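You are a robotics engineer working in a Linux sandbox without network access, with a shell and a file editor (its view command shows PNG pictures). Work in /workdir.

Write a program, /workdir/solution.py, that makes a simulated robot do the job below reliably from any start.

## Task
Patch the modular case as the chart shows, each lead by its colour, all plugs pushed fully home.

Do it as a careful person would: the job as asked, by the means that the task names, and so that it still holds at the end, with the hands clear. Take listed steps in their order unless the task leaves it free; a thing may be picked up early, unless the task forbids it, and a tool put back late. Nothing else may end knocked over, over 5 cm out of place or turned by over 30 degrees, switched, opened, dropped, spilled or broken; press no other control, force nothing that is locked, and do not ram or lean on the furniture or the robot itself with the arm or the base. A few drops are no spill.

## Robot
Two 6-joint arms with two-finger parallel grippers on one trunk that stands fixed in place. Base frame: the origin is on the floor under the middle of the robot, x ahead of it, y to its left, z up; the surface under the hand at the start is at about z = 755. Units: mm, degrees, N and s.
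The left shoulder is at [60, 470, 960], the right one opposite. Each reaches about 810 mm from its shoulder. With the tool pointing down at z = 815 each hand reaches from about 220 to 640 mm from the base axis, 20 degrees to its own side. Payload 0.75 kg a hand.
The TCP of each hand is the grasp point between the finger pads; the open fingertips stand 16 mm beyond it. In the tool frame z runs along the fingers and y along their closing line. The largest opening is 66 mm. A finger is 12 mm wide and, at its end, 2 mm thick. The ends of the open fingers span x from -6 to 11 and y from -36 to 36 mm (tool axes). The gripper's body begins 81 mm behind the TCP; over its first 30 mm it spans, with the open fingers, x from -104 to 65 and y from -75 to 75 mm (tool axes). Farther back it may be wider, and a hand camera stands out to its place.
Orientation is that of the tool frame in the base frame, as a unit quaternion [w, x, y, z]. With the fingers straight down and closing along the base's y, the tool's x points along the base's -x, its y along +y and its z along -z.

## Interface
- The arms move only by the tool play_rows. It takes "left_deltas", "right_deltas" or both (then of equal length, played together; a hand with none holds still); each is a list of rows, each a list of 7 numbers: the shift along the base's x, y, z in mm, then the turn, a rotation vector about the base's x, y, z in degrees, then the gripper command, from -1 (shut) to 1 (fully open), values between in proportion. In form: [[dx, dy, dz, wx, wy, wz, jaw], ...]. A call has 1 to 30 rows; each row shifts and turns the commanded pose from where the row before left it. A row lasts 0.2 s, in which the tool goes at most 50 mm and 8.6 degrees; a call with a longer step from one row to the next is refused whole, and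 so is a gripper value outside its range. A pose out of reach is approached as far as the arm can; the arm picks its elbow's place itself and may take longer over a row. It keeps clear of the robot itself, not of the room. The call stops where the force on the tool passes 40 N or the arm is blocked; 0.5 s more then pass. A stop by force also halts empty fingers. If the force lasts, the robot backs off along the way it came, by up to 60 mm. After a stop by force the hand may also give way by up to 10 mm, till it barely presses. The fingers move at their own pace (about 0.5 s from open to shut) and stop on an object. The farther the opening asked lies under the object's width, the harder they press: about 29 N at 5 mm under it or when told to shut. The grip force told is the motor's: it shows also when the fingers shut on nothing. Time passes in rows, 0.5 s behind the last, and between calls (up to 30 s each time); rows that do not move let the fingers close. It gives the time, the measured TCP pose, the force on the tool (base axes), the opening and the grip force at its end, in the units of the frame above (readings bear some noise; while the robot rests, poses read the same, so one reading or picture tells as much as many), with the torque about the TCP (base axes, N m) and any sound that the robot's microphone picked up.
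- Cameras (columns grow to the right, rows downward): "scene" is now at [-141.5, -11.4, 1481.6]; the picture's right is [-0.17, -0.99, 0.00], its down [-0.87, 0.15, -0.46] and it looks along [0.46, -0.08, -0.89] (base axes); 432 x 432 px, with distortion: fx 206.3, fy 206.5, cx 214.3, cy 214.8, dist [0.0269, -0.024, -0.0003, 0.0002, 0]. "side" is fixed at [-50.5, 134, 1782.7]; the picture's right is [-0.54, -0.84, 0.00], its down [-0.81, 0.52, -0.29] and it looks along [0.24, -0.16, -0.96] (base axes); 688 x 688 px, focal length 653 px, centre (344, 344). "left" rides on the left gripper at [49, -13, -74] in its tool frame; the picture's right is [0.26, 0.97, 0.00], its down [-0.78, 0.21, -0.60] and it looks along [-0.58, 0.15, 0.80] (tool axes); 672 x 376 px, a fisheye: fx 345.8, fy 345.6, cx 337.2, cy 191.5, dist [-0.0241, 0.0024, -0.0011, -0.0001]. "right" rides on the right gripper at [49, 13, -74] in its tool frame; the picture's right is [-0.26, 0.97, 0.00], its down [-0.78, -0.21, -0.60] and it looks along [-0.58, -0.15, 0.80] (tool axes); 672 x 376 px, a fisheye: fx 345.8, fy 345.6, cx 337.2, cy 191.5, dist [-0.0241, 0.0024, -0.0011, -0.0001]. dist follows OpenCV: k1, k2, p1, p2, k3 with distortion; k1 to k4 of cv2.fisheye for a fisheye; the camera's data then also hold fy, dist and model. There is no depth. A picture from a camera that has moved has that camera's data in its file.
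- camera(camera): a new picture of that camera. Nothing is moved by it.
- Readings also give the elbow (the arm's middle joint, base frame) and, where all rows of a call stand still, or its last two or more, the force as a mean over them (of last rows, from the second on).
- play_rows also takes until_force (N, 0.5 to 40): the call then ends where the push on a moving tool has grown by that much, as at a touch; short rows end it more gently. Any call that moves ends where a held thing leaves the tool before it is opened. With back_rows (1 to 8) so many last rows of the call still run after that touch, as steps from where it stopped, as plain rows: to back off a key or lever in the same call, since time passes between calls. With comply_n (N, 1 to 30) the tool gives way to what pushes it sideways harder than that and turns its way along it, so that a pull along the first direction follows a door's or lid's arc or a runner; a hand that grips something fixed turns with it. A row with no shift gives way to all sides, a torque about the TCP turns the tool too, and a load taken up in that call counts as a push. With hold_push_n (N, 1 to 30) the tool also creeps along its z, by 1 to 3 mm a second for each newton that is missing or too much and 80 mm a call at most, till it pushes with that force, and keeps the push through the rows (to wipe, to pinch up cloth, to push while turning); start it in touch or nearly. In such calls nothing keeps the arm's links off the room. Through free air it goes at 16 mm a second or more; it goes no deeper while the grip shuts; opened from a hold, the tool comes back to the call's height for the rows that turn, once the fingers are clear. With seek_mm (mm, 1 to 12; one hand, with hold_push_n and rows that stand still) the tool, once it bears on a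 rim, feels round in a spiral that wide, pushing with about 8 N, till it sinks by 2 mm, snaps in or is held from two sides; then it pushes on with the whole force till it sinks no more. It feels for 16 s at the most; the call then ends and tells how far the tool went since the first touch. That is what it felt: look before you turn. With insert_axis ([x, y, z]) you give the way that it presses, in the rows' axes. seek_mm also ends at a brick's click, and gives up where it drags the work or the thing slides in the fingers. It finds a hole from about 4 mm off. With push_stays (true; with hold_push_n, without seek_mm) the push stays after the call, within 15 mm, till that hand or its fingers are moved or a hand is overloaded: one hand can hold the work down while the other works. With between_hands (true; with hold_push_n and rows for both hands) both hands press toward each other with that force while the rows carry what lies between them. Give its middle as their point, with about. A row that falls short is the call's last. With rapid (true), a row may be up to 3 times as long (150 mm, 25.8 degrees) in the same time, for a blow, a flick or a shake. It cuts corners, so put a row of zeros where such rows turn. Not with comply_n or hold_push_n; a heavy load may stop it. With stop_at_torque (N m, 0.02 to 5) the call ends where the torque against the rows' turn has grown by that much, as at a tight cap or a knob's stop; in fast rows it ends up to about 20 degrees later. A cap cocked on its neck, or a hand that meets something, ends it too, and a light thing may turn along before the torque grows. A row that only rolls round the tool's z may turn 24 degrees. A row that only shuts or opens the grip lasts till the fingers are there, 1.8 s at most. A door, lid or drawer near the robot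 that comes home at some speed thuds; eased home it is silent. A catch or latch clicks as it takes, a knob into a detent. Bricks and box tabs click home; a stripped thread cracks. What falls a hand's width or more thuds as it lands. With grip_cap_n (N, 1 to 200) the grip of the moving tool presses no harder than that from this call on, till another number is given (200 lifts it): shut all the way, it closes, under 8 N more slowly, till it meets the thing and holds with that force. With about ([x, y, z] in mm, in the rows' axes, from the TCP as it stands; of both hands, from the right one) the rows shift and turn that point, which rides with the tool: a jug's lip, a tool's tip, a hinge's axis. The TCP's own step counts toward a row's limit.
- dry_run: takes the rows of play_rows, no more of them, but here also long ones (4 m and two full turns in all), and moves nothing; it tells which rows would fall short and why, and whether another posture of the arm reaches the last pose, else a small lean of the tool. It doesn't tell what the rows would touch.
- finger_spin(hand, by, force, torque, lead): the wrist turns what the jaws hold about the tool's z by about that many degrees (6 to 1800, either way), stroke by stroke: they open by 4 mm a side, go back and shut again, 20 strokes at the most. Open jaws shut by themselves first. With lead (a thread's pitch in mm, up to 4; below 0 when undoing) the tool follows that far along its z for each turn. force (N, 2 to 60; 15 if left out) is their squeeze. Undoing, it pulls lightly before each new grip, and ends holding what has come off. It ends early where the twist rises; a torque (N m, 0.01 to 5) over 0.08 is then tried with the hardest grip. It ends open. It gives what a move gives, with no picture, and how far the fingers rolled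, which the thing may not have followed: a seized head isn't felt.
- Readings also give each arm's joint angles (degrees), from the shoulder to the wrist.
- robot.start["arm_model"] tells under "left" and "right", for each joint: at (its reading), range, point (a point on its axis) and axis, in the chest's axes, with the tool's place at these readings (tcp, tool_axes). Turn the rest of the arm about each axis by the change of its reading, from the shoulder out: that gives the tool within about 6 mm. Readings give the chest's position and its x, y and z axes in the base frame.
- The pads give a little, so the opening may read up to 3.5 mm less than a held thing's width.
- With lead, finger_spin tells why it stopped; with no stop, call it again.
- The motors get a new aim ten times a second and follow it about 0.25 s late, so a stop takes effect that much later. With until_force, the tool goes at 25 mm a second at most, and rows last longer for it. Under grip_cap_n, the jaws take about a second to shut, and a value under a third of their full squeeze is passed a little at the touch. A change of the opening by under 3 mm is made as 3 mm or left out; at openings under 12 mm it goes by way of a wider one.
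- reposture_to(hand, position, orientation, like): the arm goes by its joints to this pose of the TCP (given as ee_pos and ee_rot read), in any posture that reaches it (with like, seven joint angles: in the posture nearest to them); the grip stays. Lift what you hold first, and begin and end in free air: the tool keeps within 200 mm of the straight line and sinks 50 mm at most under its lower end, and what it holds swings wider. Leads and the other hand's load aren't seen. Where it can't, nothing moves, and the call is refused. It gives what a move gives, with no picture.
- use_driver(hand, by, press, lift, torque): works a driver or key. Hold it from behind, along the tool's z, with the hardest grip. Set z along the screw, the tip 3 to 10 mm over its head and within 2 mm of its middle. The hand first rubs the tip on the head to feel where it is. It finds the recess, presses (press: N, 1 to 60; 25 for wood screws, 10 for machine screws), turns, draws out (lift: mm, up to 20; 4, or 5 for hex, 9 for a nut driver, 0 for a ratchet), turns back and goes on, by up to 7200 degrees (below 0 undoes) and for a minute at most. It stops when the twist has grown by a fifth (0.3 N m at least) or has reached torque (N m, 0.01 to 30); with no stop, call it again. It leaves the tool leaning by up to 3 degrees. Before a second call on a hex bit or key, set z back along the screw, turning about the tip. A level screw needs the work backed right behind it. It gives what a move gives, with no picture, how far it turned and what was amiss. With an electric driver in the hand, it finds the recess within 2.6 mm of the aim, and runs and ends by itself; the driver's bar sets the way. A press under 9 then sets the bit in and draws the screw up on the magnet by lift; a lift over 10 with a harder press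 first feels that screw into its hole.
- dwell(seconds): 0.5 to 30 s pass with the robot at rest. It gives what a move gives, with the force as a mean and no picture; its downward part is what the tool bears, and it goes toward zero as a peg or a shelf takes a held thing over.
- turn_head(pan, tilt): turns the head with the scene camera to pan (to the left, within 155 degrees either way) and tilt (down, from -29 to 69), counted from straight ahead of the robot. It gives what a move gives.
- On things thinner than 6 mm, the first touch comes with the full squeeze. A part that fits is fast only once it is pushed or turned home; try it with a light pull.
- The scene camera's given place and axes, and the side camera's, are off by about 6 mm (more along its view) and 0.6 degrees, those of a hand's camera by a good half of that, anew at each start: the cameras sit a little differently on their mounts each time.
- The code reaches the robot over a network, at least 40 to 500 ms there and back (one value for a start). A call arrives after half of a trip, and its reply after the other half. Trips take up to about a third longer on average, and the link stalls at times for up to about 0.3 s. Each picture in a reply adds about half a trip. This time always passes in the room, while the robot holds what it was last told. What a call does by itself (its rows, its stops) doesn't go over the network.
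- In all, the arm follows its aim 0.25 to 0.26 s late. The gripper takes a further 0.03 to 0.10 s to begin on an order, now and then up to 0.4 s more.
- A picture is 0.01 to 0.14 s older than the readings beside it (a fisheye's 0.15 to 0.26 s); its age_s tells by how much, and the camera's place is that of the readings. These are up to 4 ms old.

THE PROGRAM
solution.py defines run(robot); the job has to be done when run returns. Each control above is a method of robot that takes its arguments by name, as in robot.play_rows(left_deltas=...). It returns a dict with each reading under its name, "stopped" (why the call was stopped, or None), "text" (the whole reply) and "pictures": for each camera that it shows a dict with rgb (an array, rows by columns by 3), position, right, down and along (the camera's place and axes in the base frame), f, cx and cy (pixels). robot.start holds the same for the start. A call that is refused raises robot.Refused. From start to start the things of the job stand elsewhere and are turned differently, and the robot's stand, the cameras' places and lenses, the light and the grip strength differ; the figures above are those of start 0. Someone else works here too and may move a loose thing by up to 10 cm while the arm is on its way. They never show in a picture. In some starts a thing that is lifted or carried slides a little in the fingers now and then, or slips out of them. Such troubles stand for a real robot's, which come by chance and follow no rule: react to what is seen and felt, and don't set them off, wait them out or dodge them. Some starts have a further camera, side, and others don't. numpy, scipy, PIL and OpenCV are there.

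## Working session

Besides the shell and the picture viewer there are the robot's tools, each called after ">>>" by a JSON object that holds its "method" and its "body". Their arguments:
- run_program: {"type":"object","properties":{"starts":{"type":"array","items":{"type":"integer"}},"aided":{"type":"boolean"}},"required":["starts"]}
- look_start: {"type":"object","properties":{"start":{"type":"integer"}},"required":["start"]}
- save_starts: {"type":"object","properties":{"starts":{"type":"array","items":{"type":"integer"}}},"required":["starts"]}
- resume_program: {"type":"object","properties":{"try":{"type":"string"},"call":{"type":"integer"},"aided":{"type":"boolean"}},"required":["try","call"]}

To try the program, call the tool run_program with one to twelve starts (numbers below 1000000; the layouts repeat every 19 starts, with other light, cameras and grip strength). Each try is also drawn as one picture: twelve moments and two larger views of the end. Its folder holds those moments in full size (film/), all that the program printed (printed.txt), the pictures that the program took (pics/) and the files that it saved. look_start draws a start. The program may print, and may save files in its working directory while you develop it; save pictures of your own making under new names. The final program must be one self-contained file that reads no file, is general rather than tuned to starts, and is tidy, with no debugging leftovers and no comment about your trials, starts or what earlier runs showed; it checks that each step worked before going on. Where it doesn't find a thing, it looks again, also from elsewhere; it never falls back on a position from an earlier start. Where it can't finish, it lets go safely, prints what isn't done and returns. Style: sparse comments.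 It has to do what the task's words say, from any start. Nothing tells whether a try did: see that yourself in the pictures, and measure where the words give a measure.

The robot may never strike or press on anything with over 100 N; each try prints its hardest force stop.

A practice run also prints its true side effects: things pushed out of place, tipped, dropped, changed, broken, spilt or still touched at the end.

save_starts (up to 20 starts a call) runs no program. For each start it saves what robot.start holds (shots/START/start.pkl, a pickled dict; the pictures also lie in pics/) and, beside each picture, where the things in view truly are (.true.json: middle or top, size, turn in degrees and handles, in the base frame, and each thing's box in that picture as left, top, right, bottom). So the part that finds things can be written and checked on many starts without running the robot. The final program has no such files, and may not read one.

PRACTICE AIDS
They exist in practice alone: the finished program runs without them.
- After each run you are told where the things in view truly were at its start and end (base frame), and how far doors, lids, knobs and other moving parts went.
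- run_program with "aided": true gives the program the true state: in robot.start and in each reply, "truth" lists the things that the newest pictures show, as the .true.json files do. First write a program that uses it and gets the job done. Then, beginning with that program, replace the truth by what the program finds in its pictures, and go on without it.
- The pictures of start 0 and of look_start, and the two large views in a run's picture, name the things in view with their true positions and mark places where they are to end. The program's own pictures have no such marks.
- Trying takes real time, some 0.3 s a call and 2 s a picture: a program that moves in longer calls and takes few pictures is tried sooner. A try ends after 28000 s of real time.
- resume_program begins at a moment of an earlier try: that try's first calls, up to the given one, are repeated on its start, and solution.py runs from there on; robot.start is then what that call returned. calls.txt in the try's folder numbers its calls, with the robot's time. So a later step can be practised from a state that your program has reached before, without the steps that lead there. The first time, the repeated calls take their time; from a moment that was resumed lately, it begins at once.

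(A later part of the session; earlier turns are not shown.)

>>> {"method": "run_program", "body": {"starts": [5707,5727,5748,5768,5790,5795,5815,5835,5856,5876,5896,5921]}}

```text
start 5707: the program ran to its end; ended at 1267 s after 947 calls; force stops 4, the hardest at 47 N; side effects: none; picture: runs/043_start5707/film.png
truly, at the start (base frame, mm): red modular lead middle [274.0, 157.0, 758.0]; red modular plug middle [261.0, 50.0, 762.0], turned 148.0 degrees; red modular plug middle [297.0, 52.0, 762.0], turned 174.0 degrees; white modular lead middle [277.0, -555.0, 758.0]; white modular plug middle [272.0, -448.0, 762.0], turned 149.0 degrees; white modular plug middle [308.0, -452.0, 762.0], turned 20.0 degrees; green modular lead middle [360.0, 156.0, 758.0]; green modular plug middle [340.0, 50.0, 762.0], turned 11.0 degrees; green modular plug middle [376.0, 49.0, 762.0], turned 166.0 degrees; blue modular lead middle [360.0, -546.0, 758.0]; blue modular plug middle [342.0, -440.0, 762.0], turned 165.0 degrees; blue modular plug middle [378.0, -440.0, 762.0], turned 18.0 degrees; orange modular lead middle [434.0, 165.0, 758.0]; orange modular plug middle [416.0, 59.0, 762.0], turned 12.0 degrees; orange modular plug middle [452.0, 58.0, 762.0], turned 173.0 degrees; purple modular lead middle [434.0, -567.0, 758.0]
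truly, at the end (base frame, mm): red modular lead middle [366.0, -122.0, 894.0]; red modular plug middle [325.0, -151.0, 812.0], turned -93.0 degrees; red modular plug middle [324.0, -71.0, 812.0], turned 143.0 degrees; white modular lead middle [329.0, -127.0, 875.0]; white modular plug middle [283.0, -151.0, 812.0], turned -112.0 degrees; white modular plug middle [325.0, -191.0, 812.0], turned 78.0 degrees; green modular lead middle [298.0, -180.0, 853.0]; green modular plug middle [325.0, -271.0, 812.0], turned -34.0 degrees; green modular plug middle [282.0, -71.0, 812.0], turned 140.0 degrees; blue modular lead middle [352.0, -289.0, 864.0]; blue modular plug middle [326.0, -351.0, 812.0], turned 50.0 degrees; blue modular plug middle [283.0, -271.0, 812.0], turned -47.0 degrees; orange modular lead middle [327.0, -275.0, 870.0]; orange modular plug middle [283.0, -191.0, 812.0], turned 107.0 degrees; orange modular plug middle [284.0, -351.0, 812.0], turned -128.0 degrees; purple modular lead middle [333.0, -202.0, 871.0]
Patched and seen to be home: green, purple, white, orange, blue, red.

start 5727: the program ran to its end; ended at 1145 s after 966 calls; force stops 2, the hardest at 40 N; side effects: none; picture: runs/043_start5727/film.png
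truly, at the start (base frame, mm): red modular lead middle [237.0, 187.0, 758.0]; red modular plug middle [216.0, 81.0, 762.0], turned 52.0 degrees; red modular plug middle [252.0, 80.0, 762.0], turned 170.0 degrees; white modular lead middle [213.0, -485.0, 758.0]; white modular plug middle [204.0, -377.0, 762.0], turned 151.0 degrees; white modular plug middle [240.0, -380.0, 762.0], turned 22.0 degrees; green modular lead middle [294.0, 225.0, 758.0]; green modular plug middle [295.0, 117.0, 762.0], turned 22.0 degrees; green modular plug middle [330.0, 123.0, 762.0], turned 176.0 degrees; blue modular lead middle [311.0, -498.0, 758.0]; blue modular plug middle [286.0, -393.0, 762.0], turned 165.0 degrees; blue modular plug middle [322.0, -391.0, 762.0], turned 24.0 degrees; orange modular lead middle [384.0, 215.0, 758.0]; orange modular plug middle [366.0, 109.0, 762.0], turned 12.0 degrees; orange modular plug middle [402.0, 108.0, 762.0], turned 173.0 degrees; purple modular lead middle [384.0, -517.0, 758.0]
truly, at the end (base frame, mm): red modular lead middle [321.0, -57.0, 894.0]; red modular plug middle [279.0, -90.0, 812.0], turned -81.0 degrees; red modular plug middle [279.0, -10.0, 812.0], turned 120.0 degrees; white modular lead middle [291.0, -72.0, 880.0]; white modular plug middle [237.0, -90.0, 812.0], turned -127.0 degrees; white modular plug middle [279.0, -130.0, 812.0], turned 60.0 degrees; green modular lead middle [238.0, -112.0, 863.0]; green modular plug middle [278.0, -210.0, 812.0], turned -91.0 degrees; green modular plug middle [237.0, -10.0, 812.0], turned 135.0 degrees; blue modular lead middle [301.0, -223.0, 873.0]; blue modular plug middle [278.0, -290.0, 812.0], turned 71.0 degrees; blue modular plug middle [236.0, -210.0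, 812.0], turned -52.0 degrees; orange modular lead middle [245.0, -216.0, 904.0]; orange modular plug middle [236.0, -290.0, 812.0], turned -82.0 degrees; orange modular plug middle [237.0, -130.0, 812.0], turned 107.0 degrees; purple modular lead middle [286.0, -142.0, 871.0]
Patched and seen to be home: green, purple, white, orange, blue, red.

start 5748: the program ran to its end; ended at 1456 s after 908 calls; force stops 0; side effects: none; picture: runs/043_start5748/film.png
truly, at the start (base frame, mm): red modular lead middle [452.0, 293.0, 758.0]; red modular plug middle [412.0, 193.0, 762.0], turned 32.0 degrees; red modular plug middle [447.0, 185.0, 762.0], turned 160.0 degrees; white modular lead middle [434.0, -397.0, 758.0]; white modular plug middle [410.0, -292.0, 762.0], turned 127.0 degrees; white modular plug middle [446.0, -291.0, 762.0], turned 8.0 degrees; green modular lead middle [508.0, 315.0, 758.0]; green modular plug middle [488.0, 209.0, 762.0], turned 11.0 degrees; green modular plug middle [524.0, 208.0, 762.0], turned 165.0 degrees; blue modular lead middle [505.0, -437.0, 758.0]; blue modular plug middle [487.0, -335.0, 762.0], turned 7.0 degrees; blue modular plug middle [524.0, -327.0, 762.0], turned 161.0 degrees; orange modular lead middle [584.0, 315.0, 758.0]; orange modular plug middle [566.0, 209.0, 762.0], turned 12.0 degrees; orange modular plug middle [602.0, 208.0, 762.0], turned 173.0 degrees; purple modular lead middle [584.0, -417.0, 758.0]
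truly, at the end (base frame, mm): red modular lead middle [515.0, 34.0, 865.0]; red modular plug middle [458.0, 80.0, 812.0], turned 147.0 degrees; red modular plug middle [462.0, 0.0, 812.0], turned -176.0 degrees; white modular lead middle [485.0, 14.0, 870.0]; white modular plug middle [465.0, -40.0, 812.0], turned 39.0 degrees; white modular plug middle [421.0, -2.0, 812.0], turned -5.0 degrees; green modular lead middle [459.0, -15.0, 884.0]; green modular plug middle [469.0, -119.0, 812.0], turned -63.0 degrees; green modular plug middle [416.0, 78.0, 812.0], turned 169.0 degrees; blue modular lead middle [494.0, -133.0, 877.0]; blue modular plug middle [473.0, -199.0, 812.0], turned 54.0 degrees; blue modular plug middle [427.0, -122.0, 812.0], turned -19.0 degrees; orange modular lead middle [444.0, -121.0, 900.0]; orange modular plug middle [431.0, -202.0, 812.0], turned -58.0 degrees; orange modular plug middle [423.0, -42.0, 812.0], turned 178.0 degrees; purple modular lead middle [453.0, -57.0, 892.0]
Patched and seen to be home: green, purple, white, orange, blue, red.

start 5768: the program ran to its end; ended at 1320 s after 954 calls; force stops 4, the hardest at 40 N; side effects: none; picture: runs/043_start5768/film.png
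truly, at the start (base frame, mm): red modular lead middle [440.0, 296.0, 758.0]; red modular plug middle [416.0, 191.0, 762.0], turned 48.0 degrees; red modular plug middle [452.0, 189.0, 762.0], turned 168.0 degrees; white modular lead middle [453.0, -389.0, 758.0]; white modular plug middle [414.0, -286.0, 762.0], turned 169.0 degrees; white modular plug middle [451.0, -284.0, 762.0], turned 25.0 degrees; green modular lead middle [518.0, 336.0, 758.0]; green modular plug middle [488.0, 233.0, 762.0], turned 6.0 degrees; green modular plug middle [523.0, 228.0, 762.0], turned 159.0 degrees; blue modular lead middle [516.0, -400.0, 758.0]; blue modular plug middle [492.0, -298.0, 762.0], turned 167.0 degrees; blue modular plug middle [528.0, -290.0, 762.0], turned 17.0 degrees; orange modular lead middle [584.0, 315.0, 758.0]; orange modular plug middle [566.0, 209.0, 762.0], turned 10.0 degrees; orange modular plug middle [602.0, 208.0, 762.0], turned 174.0 degrees; purple modular lead middle [584.0, -418.0, 758.0]
truly, at the end (base frame, mm): red modular lead middle [533.0, 40.0, 869.0]; red modular plug middle [479.0, 90.0, 812.0], turned 143.0 degrees; red modular plug middle [479.0, 10.0, 812.0], turned -174.0 degrees; white modular lead middle [499.0, 25.0, 876.0]; white modular plug middle [479.0, -30.0, 812.0], turned 47.0 degrees; white modular plug middle [437.0, 10.0, 812.0], turned -2.0 degrees; green modular lead middle [457.0, -10.0, 885.0]; green modular plug middle [479.0, -110.0, 812.0], turned -63.0 degrees; green modular plug middle [437.0, 90.0, 812.0], turned 122.0 degrees; blue modular lead middle [507.0, -127.0, 868.0]; blue modular plug middle [479.0, -190.0, 812.0], turned 43.0 degrees; blue modular plug middle [437.0, -110.0, 812.0],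 turned -20.0 degrees; orange modular lead middle [476.0, -116.0, 885.0]; orange modular plug middle [437.0, -30.0, 812.0], turned 178.0 degrees; orange modular plug middle [437.0, -190.0, 812.0], turned -156.0 degrees; purple modular lead middle [493.0, -44.0, 868.0]
Patched and seen to be home: green, purple, white, orange, blue, red.

start 5790: the program ran to its end; ended at 1154 s after 872 calls; force stops 1, the hardest at 40 N; side effects: none; picture: runs/043_start5790/film.png
truly, at the start (base frame, mm): red modular lead middle [225.0, 274.0, 758.0]; red modular plug middle [211.0, 168.0, 762.0], turned 55.0 degrees; red modular plug middle [247.0, 169.0, 762.0], turned 173.0 degrees; white modular lead middle [227.0, -450.0, 758.0]; white modular plug middle [201.0, -346.0, 762.0], turned 161.0 degrees; white modular plug middle [236.0, -343.0, 762.0], turned 32.0 degrees; green modular lead middle [322.0, 244.0, 758.0]; green modular plug middle [285.0, 143.0, 762.0], turned 3.0 degrees; green modular plug middle [320.0, 136.0, 762.0], turned 155.0 degrees; blue modular lead middle [307.0, -448.0, 758.0]; blue modular plug middle [281.0, -344.0, 762.0], turned 167.0 degrees; blue modular plug middle [317.0, -341.0, 762.0], turned 27.0 degrees; orange modular lead middle [384.0, 265.0, 758.0]; orange modular plug middle [366.0, 159.0, 762.0], turned 13.0 degrees; orange modular plug middle [402.0, 158.0, 762.0], turned 172.0 degrees; purple modular lead middle [384.0, -467.0, 758.0]
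truly, at the end (base frame, mm): red modular lead middle [305.0, -7.0, 906.0]; red modular plug middle [279.0, -40.0, 812.0], turned -66.0 degrees; red modular plug middle [279.0, 40.0, 812.0], turned 135.0 degrees; white modular lead middle [275.0, -41.0, 907.0]; white modular plug middle [237.0, -40.0, 812.0], turned -115.0 degrees; white modular plug middle [279.0, -80.0, 812.0], turned 57.0 degrees; green modular lead middle [227.0, -65.0, 850.0]; green modular plug middle [279.0, -160.0, 812.0], turned -91.0 degrees; green modular plug middle [237.0, 40.0, 812.0], turned 75.0 degrees; blue modular lead middle [301.0, -172.0, 873.0]; blue modular plug middle [279.0, -240.0, 812.0], turned 83.0 degrees; blue modular plug middle [237.0, -160.0, 812.0], turned -41.0 degrees; orange modular lead middle [281.0, -167.0, 875.0]; orange modular plug middle [237.0, -80.0, 812.0], turned 172.0 degrees; orange modular plug middle [237.0, -240.0, 812.0], turned 175.0 degrees; purple modular lead middle [259.0, -89.0, 883.0]
Patched and seen to be home: green, purple, white, orange, blue, red.

start 5795: the program ran to its end; ended at 1326 s after 905 calls; force stops 0; side effects: none; picture: runs/043_start5795/film.png
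truly, at the start (base frame, mm): red modular lead middle [273.0, 301.0, 758.0]; red modular plug middle [271.0, 194.0, 762.0], turned 57.0 degrees; red modular plug middle [307.0, 199.0, 762.0], turned -180.0 degrees; white modular lead middle [267.0, -413.0, 758.0]; white modular plug middle [254.0, -306.0, 762.0], turned 143.0 degrees; white modular plug middle [290.0, -308.0, 762.0], turned 36.0 degrees; green modular lead middle [360.0, 297.0, 758.0]; green modular plug middle [342.0, 190.0, 762.0], turned 11.0 degrees; green modular plug middle [378.0, 190.0, 762.0], turned 167.0 degrees; blue modular lead middle [336.0, -408.0, 758.0]; blue modular plug middle [328.0, -301.0, 762.0], turned 159.0 degrees; blue modular plug middle [364.0, -304.0, 762.0], turned 50.0 degrees; orange modular lead middle [434.0, 315.0, 758.0]; orange modular plug middle [416.0, 209.0, 762.0], turned 12.0 degrees; orange modular plug middle [452.0, 208.0, 762.0], turned 173.0 degrees; purple modular lead middle [434.0, -417.0, 758.0]
truly, at the end (base frame, mm): red modular lead middle [351.0, 43.0, 908.0]; red modular plug middle [329.0, 10.0, 812.0], turned -61.0 degrees; red modular plug middle [329.0, 90.0, 812.0], turned 122.0 degrees; white modular lead middle [330.0, 11.0, 904.0]; white modular plug middle [287.0, 10.0, 812.0], turned -112.0 degrees; white modular plug middle [329.0, -30.0, 812.0], turned 60.0 degrees; green modular lead middle [306.0, -13.0, 894.0]; green modular plug middle [329.0, -110.0, 812.0], turned -63.0 degrees; green modular plug middle [287.0, 90.0, 812.0], turned 119.0 degrees; blue modular lead middle [354.0, -125.0, 872.0]; blue modular plug middle [329.0, -190.0, 812.0], turned 74.0 degrees; blue modular plug middle [287.0, -110.0, 812.0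], turned -21.0 degrees; orange modular lead middle [311.0, -111.0, 896.0]; orange modular plug middle [287.0, -190.0, 812.0], turned -85.0 degrees; orange modular plug middle [287.0, -30.0, 812.0], turned 180.0 degrees; purple modular lead middle [326.0, -41.0, 889.0]
Patched and seen to be home: green, purple, white, orange, blue, red.

start 5815: the program ran to its end; ended at 1054 s after 860 calls; force stops 0; side effects: none; picture: runs/043_start5815/film.png
truly, at the start (base frame, mm): red modular lead middle [310.0, 256.0, 758.0]; red modular plug middle [300.0, 149.0, 762.0], turned 144.0 degrees; red modular plug middle [336.0, 152.0, 762.0], turned 176.0 degrees; white modular lead middle [287.0, -462.0, 758.0]; white modular plug middle [312.0, -357.0, 762.0], turned -22.0 degrees; white modular plug middle [345.0, -372.0, 762.0], turned -21.0 degrees; green modular lead middle [391.0, 290.0, 758.0]; green modular plug middle [378.0, 182.0, 762.0], turned 15.0 degrees; green modular plug middle [414.0, 184.0, 762.0], turned 169.0 degrees; blue modular lead middle [409.0, -438.0, 758.0]; blue modular plug middle [389.0, -332.0, 762.0], turned 163.0 degrees; blue modular plug middle [425.0, -332.0, 762.0], turned 23.0 degrees; orange modular lead middle [484.0, 265.0, 758.0]; orange modular plug middle [466.0, 159.0, 762.0], turned 12.0 degrees; orange modular plug middle [502.0, 158.0, 762.0], turned 173.0 degrees; purple modular lead middle [484.0, -467.0, 758.0]
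truly, at the end (base frame, mm): red modular lead middle [404.0, 5.0, 901.0]; red modular plug middle [370.0, -27.0, 812.0], turned -62.0 degrees; red modular plug middle [370.0, 53.0, 812.0], turned 135.0 degrees; white modular lead middle [384.0, -16.0, 886.0]; white modular plug middle [328.0, -27.0, 812.0], turned -113.0 degrees; white modular plug middle [370.0, -67.0, 812.0], turned 60.0 degrees; green modular lead middle [377.0, -41.0, 884.0]; green modular plug middle [328.0, 53.0, 812.0], turned 127.0 degrees; green modular plug middle [370.0, -147.0, 812.0], turned -125.0 degrees; blue modular lead middle [352.0, -171.0, 910.0]; blue modular plug middle [328.0, -147.0, 812.0], turned -150.0 degrees; blue modular plug middle [369.0, -227.0, 812.0], turned 67.0 degrees; orange modular lead middle [354.0, -149.0, 896.0]; orange modular plug middle [327.0, -227.0, 812.0], turned -70.0 degrees; orange modular plug middle [328.0, -67.0, 812.0], turned 166.0 degrees; purple modular lead middle [344.0, -79.0, 861.0]
Patched and seen to be home: green, purple, white, orange, blue, red.

start 5835: the program ran to its end; ended at 1164 s after 921 calls; force stops 2, the hardest at 40 N; side effects: none; picture: runs/043_start5835/film.png
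truly, at the start (base frame, mm): red modular lead middle [344.0, 386.0, 758.0]; red modular plug middle [321.0, 281.0, 762.0], turned 50.0 degrees; red modular plug middle [357.0, 279.0, 762.0], turned 169.0 degrees; white modular lead middle [332.0, -373.0, 758.0]; white modular plug middle [303.0, -269.0, 762.0], turned 162.0 degrees; white modular plug middle [339.0, -266.0, 762.0], turned 33.0 degrees; green modular lead middle [411.0, 369.0, 758.0]; green modular plug middle [391.0, 262.0, 762.0], turned 11.0 degrees; green modular plug middle [427.0, 262.0, 762.0], turned 165.0 degrees; blue modular lead middle [410.0, -376.0, 758.0]; blue modular plug middle [377.0, -274.0, 762.0], turned 170.0 degrees; blue modular plug middle [412.0, -268.0, 762.0], turned 30.0 degrees; orange modular lead middle [484.0, 365.0, 758.0]; orange modular plug middle [466.0, 259.0, 762.0], turned 12.0 degrees; orange modular plug middle [502.0, 258.0, 762.0], turned 173.0 degrees; purple modular lead middle [484.0, -367.0, 758.0]
truly, at the end (base frame, mm): red modular lead middle [430.0, 89.0, 874.0]; red modular plug middle [379.0, 140.0, 812.0], turned 108.0 degrees; red modular plug middle [379.0, 60.0, 812.0], turned -176.0 degrees; white modular lead middle [397.0, 74.0, 875.0]; white modular plug middle [337.0, 60.0, 812.0], turned -77.0 degrees; white modular plug middle [379.0, 20.0, 812.0], turned 44.0 degrees; green modular lead middle [393.0, 47.0, 877.0]; green modular plug middle [337.0, 140.0, 812.0], turned 159.0 degrees; green modular plug middle [379.0, -60.0, 812.0], turned -153.0 degrees; blue modular lead middle [403.0, -74.0, 873.0]; blue modular plug middle [379.0, -140.0, 812.0], turned 74.0 degrees; blue modular plug middle [337.0, -60.0, 812.0],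 turned -23.0 degrees; orange modular lead middle [365.0, -61.0, 895.0]; orange modular plug middle [337.0, -140.0, 812.0], turned -74.0 degrees; orange modular plug middle [337.0, 20.0, 812.0], turned 171.0 degrees; purple modular lead middle [387.0, 7.0, 880.0]
white lead: the pin did not go into its jack
Patched and seen to be home: green, purple, white, orange, blue, red.

start 5856: the program ran to its end; ended at 1280 s after 971 calls; force stops 3, the hardest at 40 N; side effects: none; picture: runs/043_start5856/film.png
truly, at the start (base frame, mm): red modular lead middle [314.0, 203.0, 758.0]; red modular plug middle [310.0, 95.0, 762.0], turned 51.0 degrees; red modular plug middle [346.0, 100.0, 762.0], turned 179.0 degrees; white modular lead middle [308.0, -527.0, 758.0]; white modular plug middle [306.0, -420.0, 762.0], turned 147.0 degrees; white modular plug middle [342.0, -425.0, 762.0], turned 18.0 degrees; green modular lead middle [399.0, 200.0, 758.0]; green modular plug middle [380.0, 94.0, 762.0], turned 12.0 degrees; green modular plug middle [416.0, 94.0, 762.0], turned 166.0 degrees; blue modular lead middle [405.0, -545.0, 758.0]; blue modular plug middle [380.0, -441.0, 762.0], turned 166.0 degrees; blue modular plug middle [415.0, -438.0, 762.0], turned 26.0 degrees; orange modular lead middle [484.0, 215.0, 758.0]; orange modular plug middle [466.0, 109.0, 762.0], turned 12.0 degrees; orange modular plug middle [502.0, 108.0, 762.0], turned 173.0 degrees; purple modular lead middle [484.0, -517.0, 758.0]
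truly, at the end (base frame, mm): red modular lead middle [432.0, -62.0, 863.0]; red modular plug middle [379.0, -10.0, 812.0], turned 125.0 degrees; red modular plug middle [379.0, -90.0, 812.0], turned -177.0 degrees; white modular lead middle [395.0, -79.0, 850.0]; white modular plug middle [337.0, -90.0, 812.0], turned -97.0 degrees; white modular plug middle [379.0, -130.0, 812.0], turned 53.0 degrees; green modular lead middle [383.0, -104.0, 872.0]; green modular plug middle [337.0, -10.0, 812.0], turned 150.0 degrees; green modular plug middle [379.0, -210.0, 812.0], turned -137.0 degrees; blue modular lead middle [405.0, -225.0, 869.0]; blue modular plug middle [379.0, -290.0, 812.0], turned 61.0 degrees; blue modular plug middle [337.0, -210.0, 812.0], turned -34.0 degrees; orange modular lead middle [377.0, -214.0, 881.0]; orange modular plug middle [337.0, -130.0, 812.0], turned 109.0 degrees; orange modular plug middle [337.0, -290.0, 812.0], turned -138.0 degrees; purple modular lead middle [383.0, -143.0, 877.0]
Patched and seen to be home: green, purple, white, orange, blue, red.

start 5876: the program ran to its end; ended at 1374 s after 971 calls; force stops 4, the hardest at 44 N; side effects: none; picture: runs/043_start5876/film.png
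truly, at the start (base frame, mm): red modular lead middle [387.0, 366.0, 758.0]; red modular plug middle [368.0, 260.0, 762.0], turned 53.0 degrees; red modular plug middle [404.0, 260.0, 762.0], turned 171.0 degrees; white modular lead middle [343.0, -363.0, 758.0]; white modular plug middle [358.0, -256.0, 762.0], turned -3.0 degrees; white modular plug middle [392.0, -267.0, 762.0], turned -1.0 degrees; green modular lead middle [460.0, 347.0, 758.0]; green modular plug middle [442.0, 240.0, 762.0], turned 11.0 degrees; green modular plug middle [478.0, 240.0, 762.0], turned 167.0 degrees; blue modular lead middle [452.0, -339.0, 758.0]; blue modular plug middle [436.0, -233.0, 762.0], turned 161.0 degrees; blue modular plug middle [472.0, -234.0, 762.0], turned 21.0 degrees; orange modular lead middle [534.0, 365.0, 758.0]; orange modular plug middle [516.0, 259.0, 762.0], turned 12.0 degrees; orange modular plug middle [552.0, 258.0, 762.0], turned 173.0 degrees; purple modular lead middle [534.0, -367.0, 758.0]
truly, at the end (base frame, mm): red modular lead middle [481.0, 88.0, 871.0]; red modular plug middle [429.0, 140.0, 812.0], turned 121.0 degrees; red modular plug middle [429.0, 60.0, 812.0], turned -175.0 degrees; white modular lead middle [446.0, 77.0, 873.0]; white modular plug middle [429.0, 20.0, 812.0], turned 46.0 degrees; white modular plug middle [387.0, 60.0, 812.0], turned -3.0 degrees; green modular lead middle [428.0, 46.0, 885.0]; green modular plug middle [429.0, -60.0, 812.0], turned -63.0 degrees; green modular plug middle [387.0, 140.0, 812.0], turned 169.0 degrees; blue modular lead middle [445.0, -77.0, 890.0]; blue modular plug middle [387.0, -60.0, 812.0], turned -125.0 degrees; blue modular plug middle [429.0, -140.0, 812.0],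 turned 60.0 degrees; orange modular lead middle [425.0, -64.0, 888.0]; orange modular plug middle [387.0, 20.0, 812.0], turned -179.0 degrees; orange modular plug middle [387.0, -140.0, 812.0], turned 175.0 degrees; purple modular lead middle [421.0, 5.0, 889.0]
red lead: the pin did not go into its jack
Patched and seen to be home: green, purple, white, orange, blue, red.

start 5896: the program ran to its end; ended at 1156 s after 866 calls; force stops 1, the hardest at 40 N; side effects: none; picture: runs/043_start5896/film.png
truly, at the start (base frame, mm): red modular lead middle [398.0, 365.0, 758.0]; red modular plug middle [369.0, 262.0, 762.0], turned 47.0 degrees; red modular plug middle [405.0, 258.0, 762.0], turned 165.0 degrees; white modular lead middle [377.0, -365.0, 758.0]; white modular plug middle [351.0, -261.0, 762.0], turned 150.0 degrees; white modular plug middle [387.0, -258.0, 762.0], turned 43.0 degrees; green modular lead middle [460.0, 347.0, 758.0]; green modular plug middle [442.0, 240.0, 762.0], turned 11.0 degrees; green modular plug middle [478.0, 240.0, 762.0], turned 167.0 degrees; blue modular lead middle [443.0, -396.0, 758.0]; blue modular plug middle [434.0, -289.0, 762.0], turned 160.0 degrees; blue modular plug middle [470.0, -292.0, 762.0], turned 50.0 degrees; orange modular lead middle [534.0, 365.0, 758.0]; orange modular plug middle [516.0, 259.0, 762.0], turned 12.0 degrees; orange modular plug middle [552.0, 258.0, 762.0], turned 173.0 degrees; purple modular lead middle [534.0, -367.0, 758.0]
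truly, at the end (base frame, mm): red modular lead middle [466.0, 89.0, 866.0]; red modular plug middle [412.0, 140.0, 812.0], turned 136.0 degrees; red modular plug middle [414.0, 60.0, 812.0], turned -175.0 degrees; white modular lead middle [434.0, 75.0, 870.0]; white modular plug middle [414.0, 20.0, 812.0], turned 40.0 degrees; white modular plug middle [372.0, 59.0, 812.0], turned 0.0 degrees; green modular lead middle [431.0, 47.0, 871.0]; green modular plug middle [370.0, 139.0, 812.0], turned 169.0 degrees; green modular plug middle [416.0, -60.0, 812.0], turned -156.0 degrees; blue modular lead middle [410.0, -88.0, 909.0]; blue modular plug middle [374.0, -61.0, 812.0], turned -114.0 degrees; blue modular plug middle [418.0, -140.0, 813.0], turned 63.0 degrees; orange modular lead middle [394.0, -61.0, 899.0]; orange modular plug middle [376.0, -141.0, 812.0], turned -78.0 degrees; orange modular plug middle [372.0, 19.0, 812.0], turned 174.0 degrees; purple modular lead middle [397.0, 3.0, 870.0]
Patched and seen to be home: green, purple, white, orange, blue, red.

start 5921: the program ran to its end; ended at 1073 s after 899 calls; force stops 1, the hardest at 40 N; side effects: none; picture: runs/043_start5921/film.png
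truly, at the start (base frame, mm): red modular lead middle [361.0, 382.0, 758.0]; red modular plug middle [347.0, 276.0, 762.0], turned 55.0 degrees; red modular plug middle [383.0, 277.0, 762.0], turned 173.0 degrees; white modular lead middle [362.0, -367.0, 758.0]; white modular plug middle [350.0, -260.0, 762.0], turned 152.0 degrees; white modular plug middle [386.0, -262.0, 762.0], turned 23.0 degrees; green modular lead middle [479.0, 378.0, 758.0]; green modular plug middle [446.0, 275.0, 762.0], turned 10.0 degrees; green modular plug middle [482.0, 270.0, 762.0], turned 152.0 degrees; blue modular lead middle [466.0, -348.0, 758.0]; blue modular plug middle [437.0, -245.0, 762.0], turned 169.0 degrees; blue modular plug middle [473.0, -241.0, 762.0], turned 28.0 degrees; orange modular lead middle [534.0, 365.0, 758.0]; orange modular plug middle [516.0, 259.0, 762.0], turned 13.0 degrees; orange modular plug middle [552.0, 258.0, 762.0], turned 172.0 degrees; purple modular lead middle [534.0, -367.0, 758.0]
truly, at the end (base frame, mm): red modular lead middle [470.0, 98.0, 878.0]; red modular plug middle [420.0, 150.0, 812.0], turned 127.0 degrees; red modular plug middle [420.0, 70.0, 812.0], turned -172.0 degrees; white modular lead middle [439.0, 85.0, 877.0]; white modular plug middle [419.0, 30.0, 812.0], turned 38.0 degrees; white modular plug middle [378.0, 71.0, 812.0], turned -4.0 degrees; green modular lead middle [434.0, 56.0, 878.0]; green modular plug middle [378.0, 151.0, 812.0], turned 170.0 degrees; green modular plug middle [419.0, -50.0, 812.0], turned -156.0 degrees; blue modular lead middle [443.0, -65.0, 874.0]; blue modular plug middle [418.0, -130.0, 812.0], turned 71.0 degrees; blue modular plug middle [377.0, -49.0, 812.0],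 turned -22.0 degrees; orange modular lead middle [396.0, -52.0, 900.0]; orange modular plug middle [376.0, -129.0, 812.0], turned -82.0 degrees; orange modular plug middle [377.0, 31.0, 812.0], turned 152.0 degrees; purple modular lead middle [413.0, 13.0, 890.0]
Patched and seen to be home: green, purple, white, orange, blue, red.
```

```bash
cd /workdir; md5sum solution.py; cp solution.py good_043.py; cat lastpics.py; ls runs/043_start5707 runs/043_start5707/film; ls runs/043_start5707/pics | tail -12; python3 lastpics.py $(cd runs; ls -d 043_*)
```

```text
e4413db2092e76f30438267e782b81d0  solution.py
import sys,glob,cv2,numpy as np
# last review pictures of runs: lastpics.py RUN...
rows=[]
for r in sys.argv[1:]:
    P=sorted(glob.glob(f'runs/{r}/pics/*.png'))
    L=[p for p in P if 'left' in p][-2:]; R=[p for p in P if 'right' in p][-3:]
    ims=[cv2.rotate(cv2.imread(p),cv2.ROTATE_180) for p in (L[0],R[0])]
    cv2.putText(ims[0],r,(5,18),0,.6,(0,255,255),2)
    rows.append(np.hstack(ims))
cv2.imwrite('v/a.png',np.vstack(rows))
runs/043_start5707:
calls.txt
film
film.png
pics
printed.txt
solution.py

runs/043_start5707/film:
00_0s.png
01_38s.png
02_90s.png
03_134s.png
04_210s.png
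05_292s.png
06_450s.png
07_616s.png
08_760s.png
09_889s.png
10_1094s.png
11_1267s.png
964_right.json
964_right.png
973_right.json
973_right.png
986_right.json
986_right.png
991_left.json
991_left.png
994_left.json
994_left.png
999_right.json
999_right.png
```

View /workdir/v/a.png

```text
read_image /workdir/v/a.png failed: ret.returncode=1, ret.stderr=b'convert: the picture is 1344x4512 pixels; each side may be at most 4096\n'
```

```bash
cd /workdir && cat > lastpics.py <<'EOF'
import sys,glob,cv2,numpy as np,os
# last review pictures of runs: lastpics.py RUN...
rows=[]
for r in sys.argv[1:]:
    P=sorted(glob.glob(f'runs/{r}/pics/*.png'),key=lambda p:int(os.path.basename(p).split('_')[0]))
    L=[p for p in P if 'left' in p][-2:]; R=[p for p in P if 'right' in p][-3:]
    ims=[cv2.imread(p)[130:,90:590].copy() for p in (L[0],R[0])]
    cv2.putText(ims[0],r,(5,18),0,.6,(0,255,255),2)
    rows.append(np.hstack(ims))
if len(rows)%2: rows.append(rows[0]*0)
cv2.imwrite('v/a.png',np.vstack([np.hstack(rows[i:i+2]) for i in range(0,len(rows),2)]))
EOF
python3 lastpics.py $(cd runs; ls -d 043_*)
```

```text
(no output)
```

View /workdir/v/a.png

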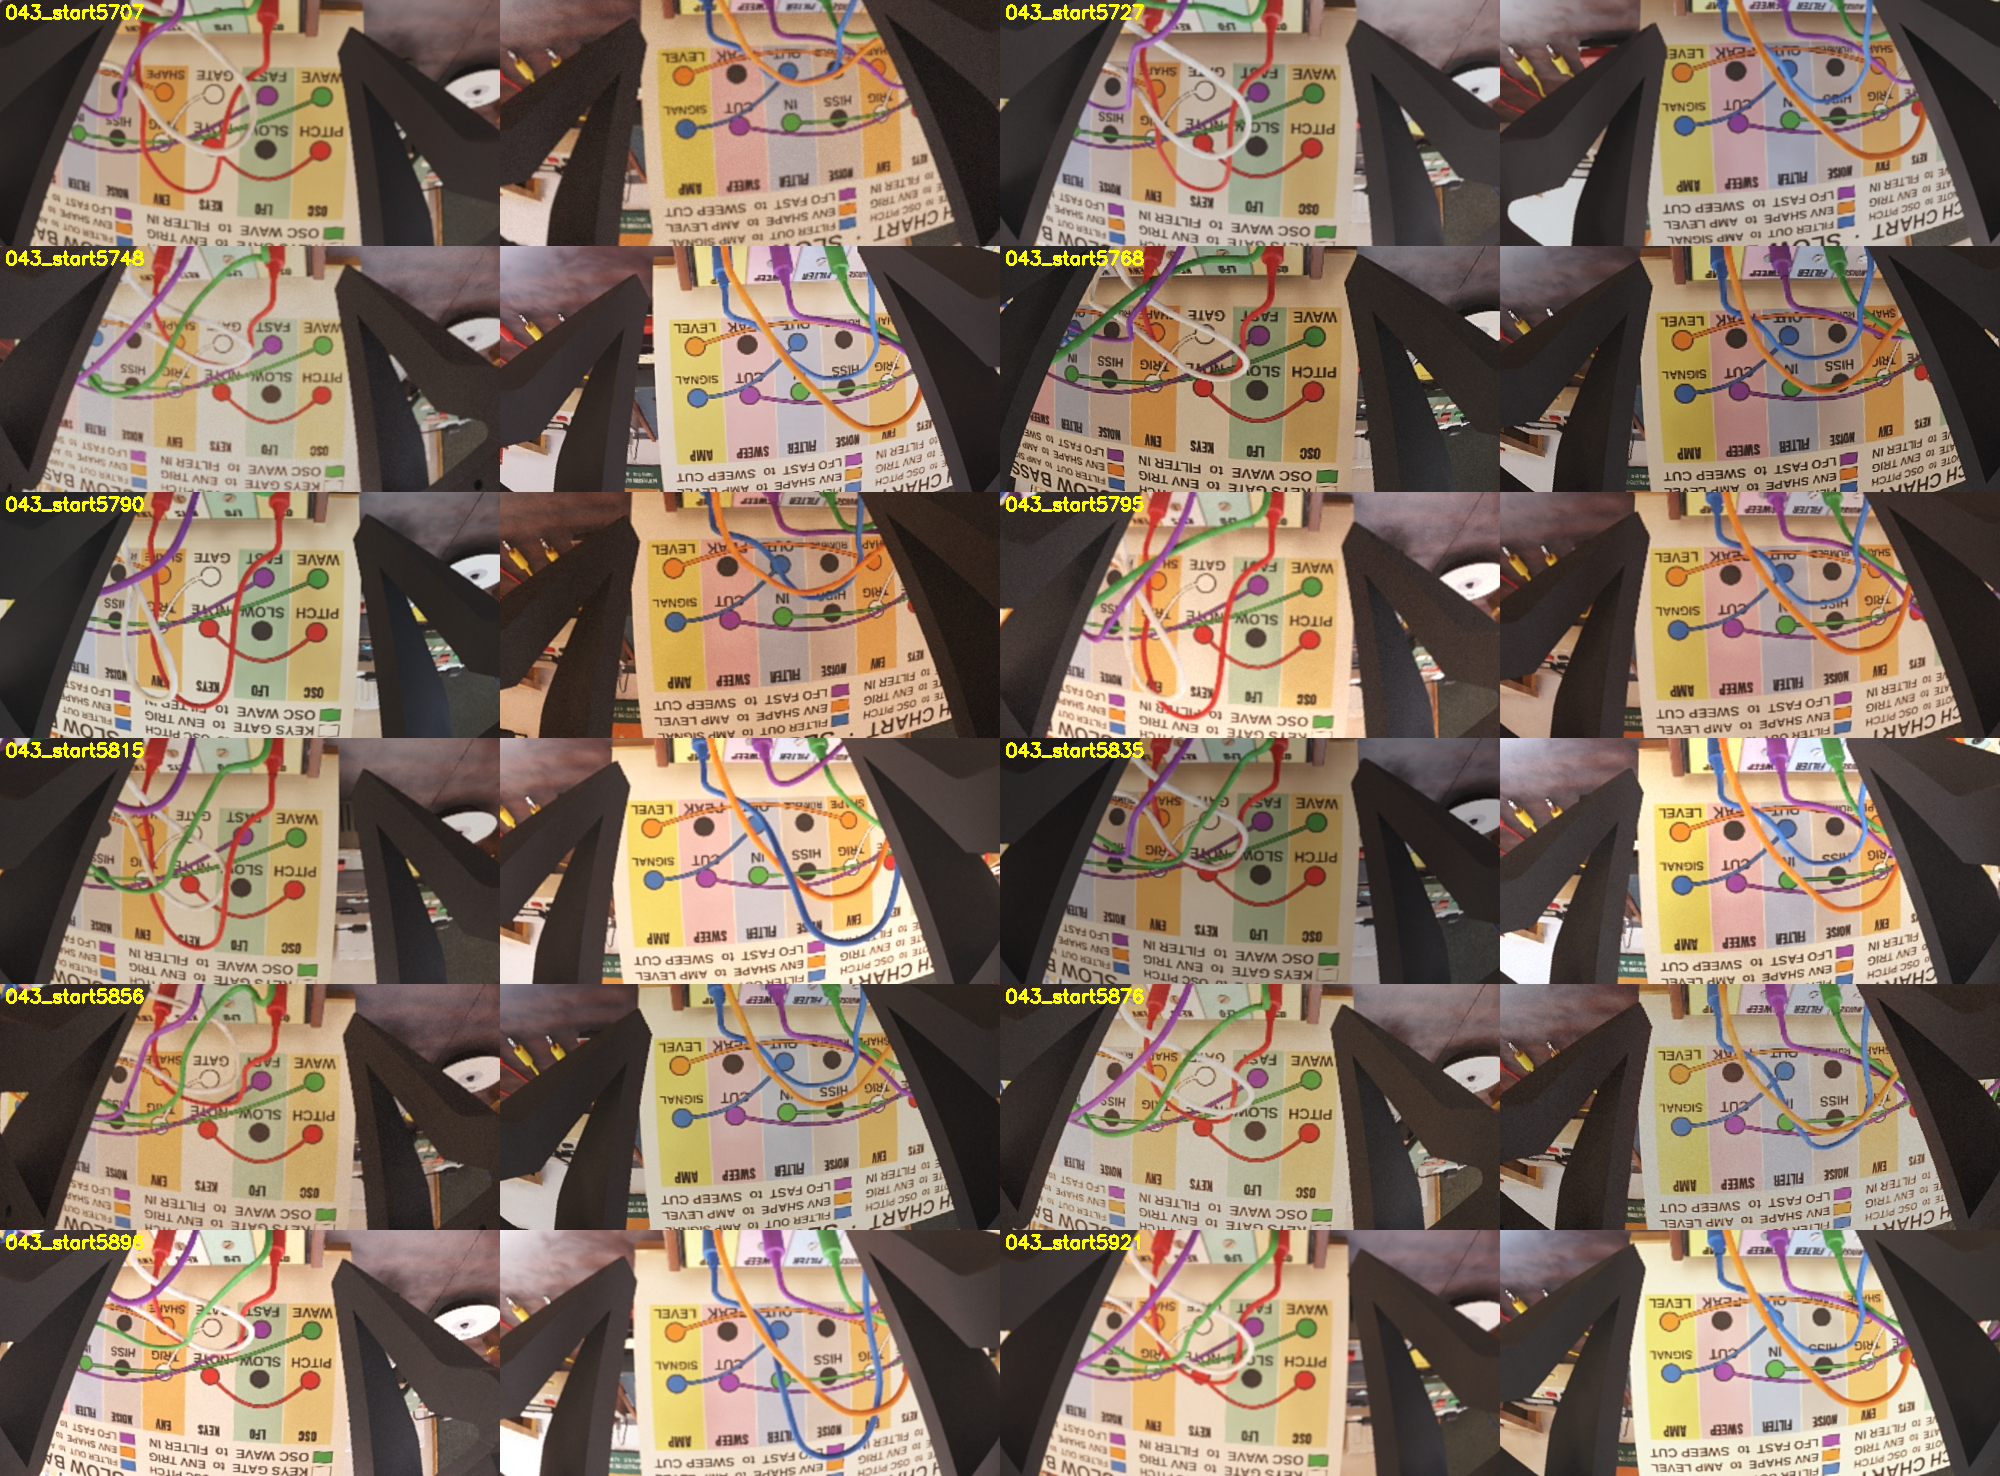

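```bash
cd /workdir && sed -i 's/cv2.imread(p)\[130:,90:590\].copy()/cv2.resize(cv2.rotate(cv2.imread(p),cv2.ROTATE_180)[196:376,170:500],None,fx=1.5,fy=1.5,interpolation=cv2.INTER_CUBIC)/' lastpics.py && python3 lastpics.py $(cd runs; ls -d 043_*); for d in runs/043_*; do echo -n "${d#runs/043_start}:$(grep -c -i snap $d/calls.txt) "; done; tail -3 runs/043_start5707/calls.txt | cut -c1-200
```

```text
5707:0 5727:0 5748:0 5768:0 5790:0 5795:0 5815:0 5835:0 5856:0 5876:0 5896:0 5921:0 945 1261.5 s camera
946 1265.1 s play_rows
947 1266.6 s play_rows
```

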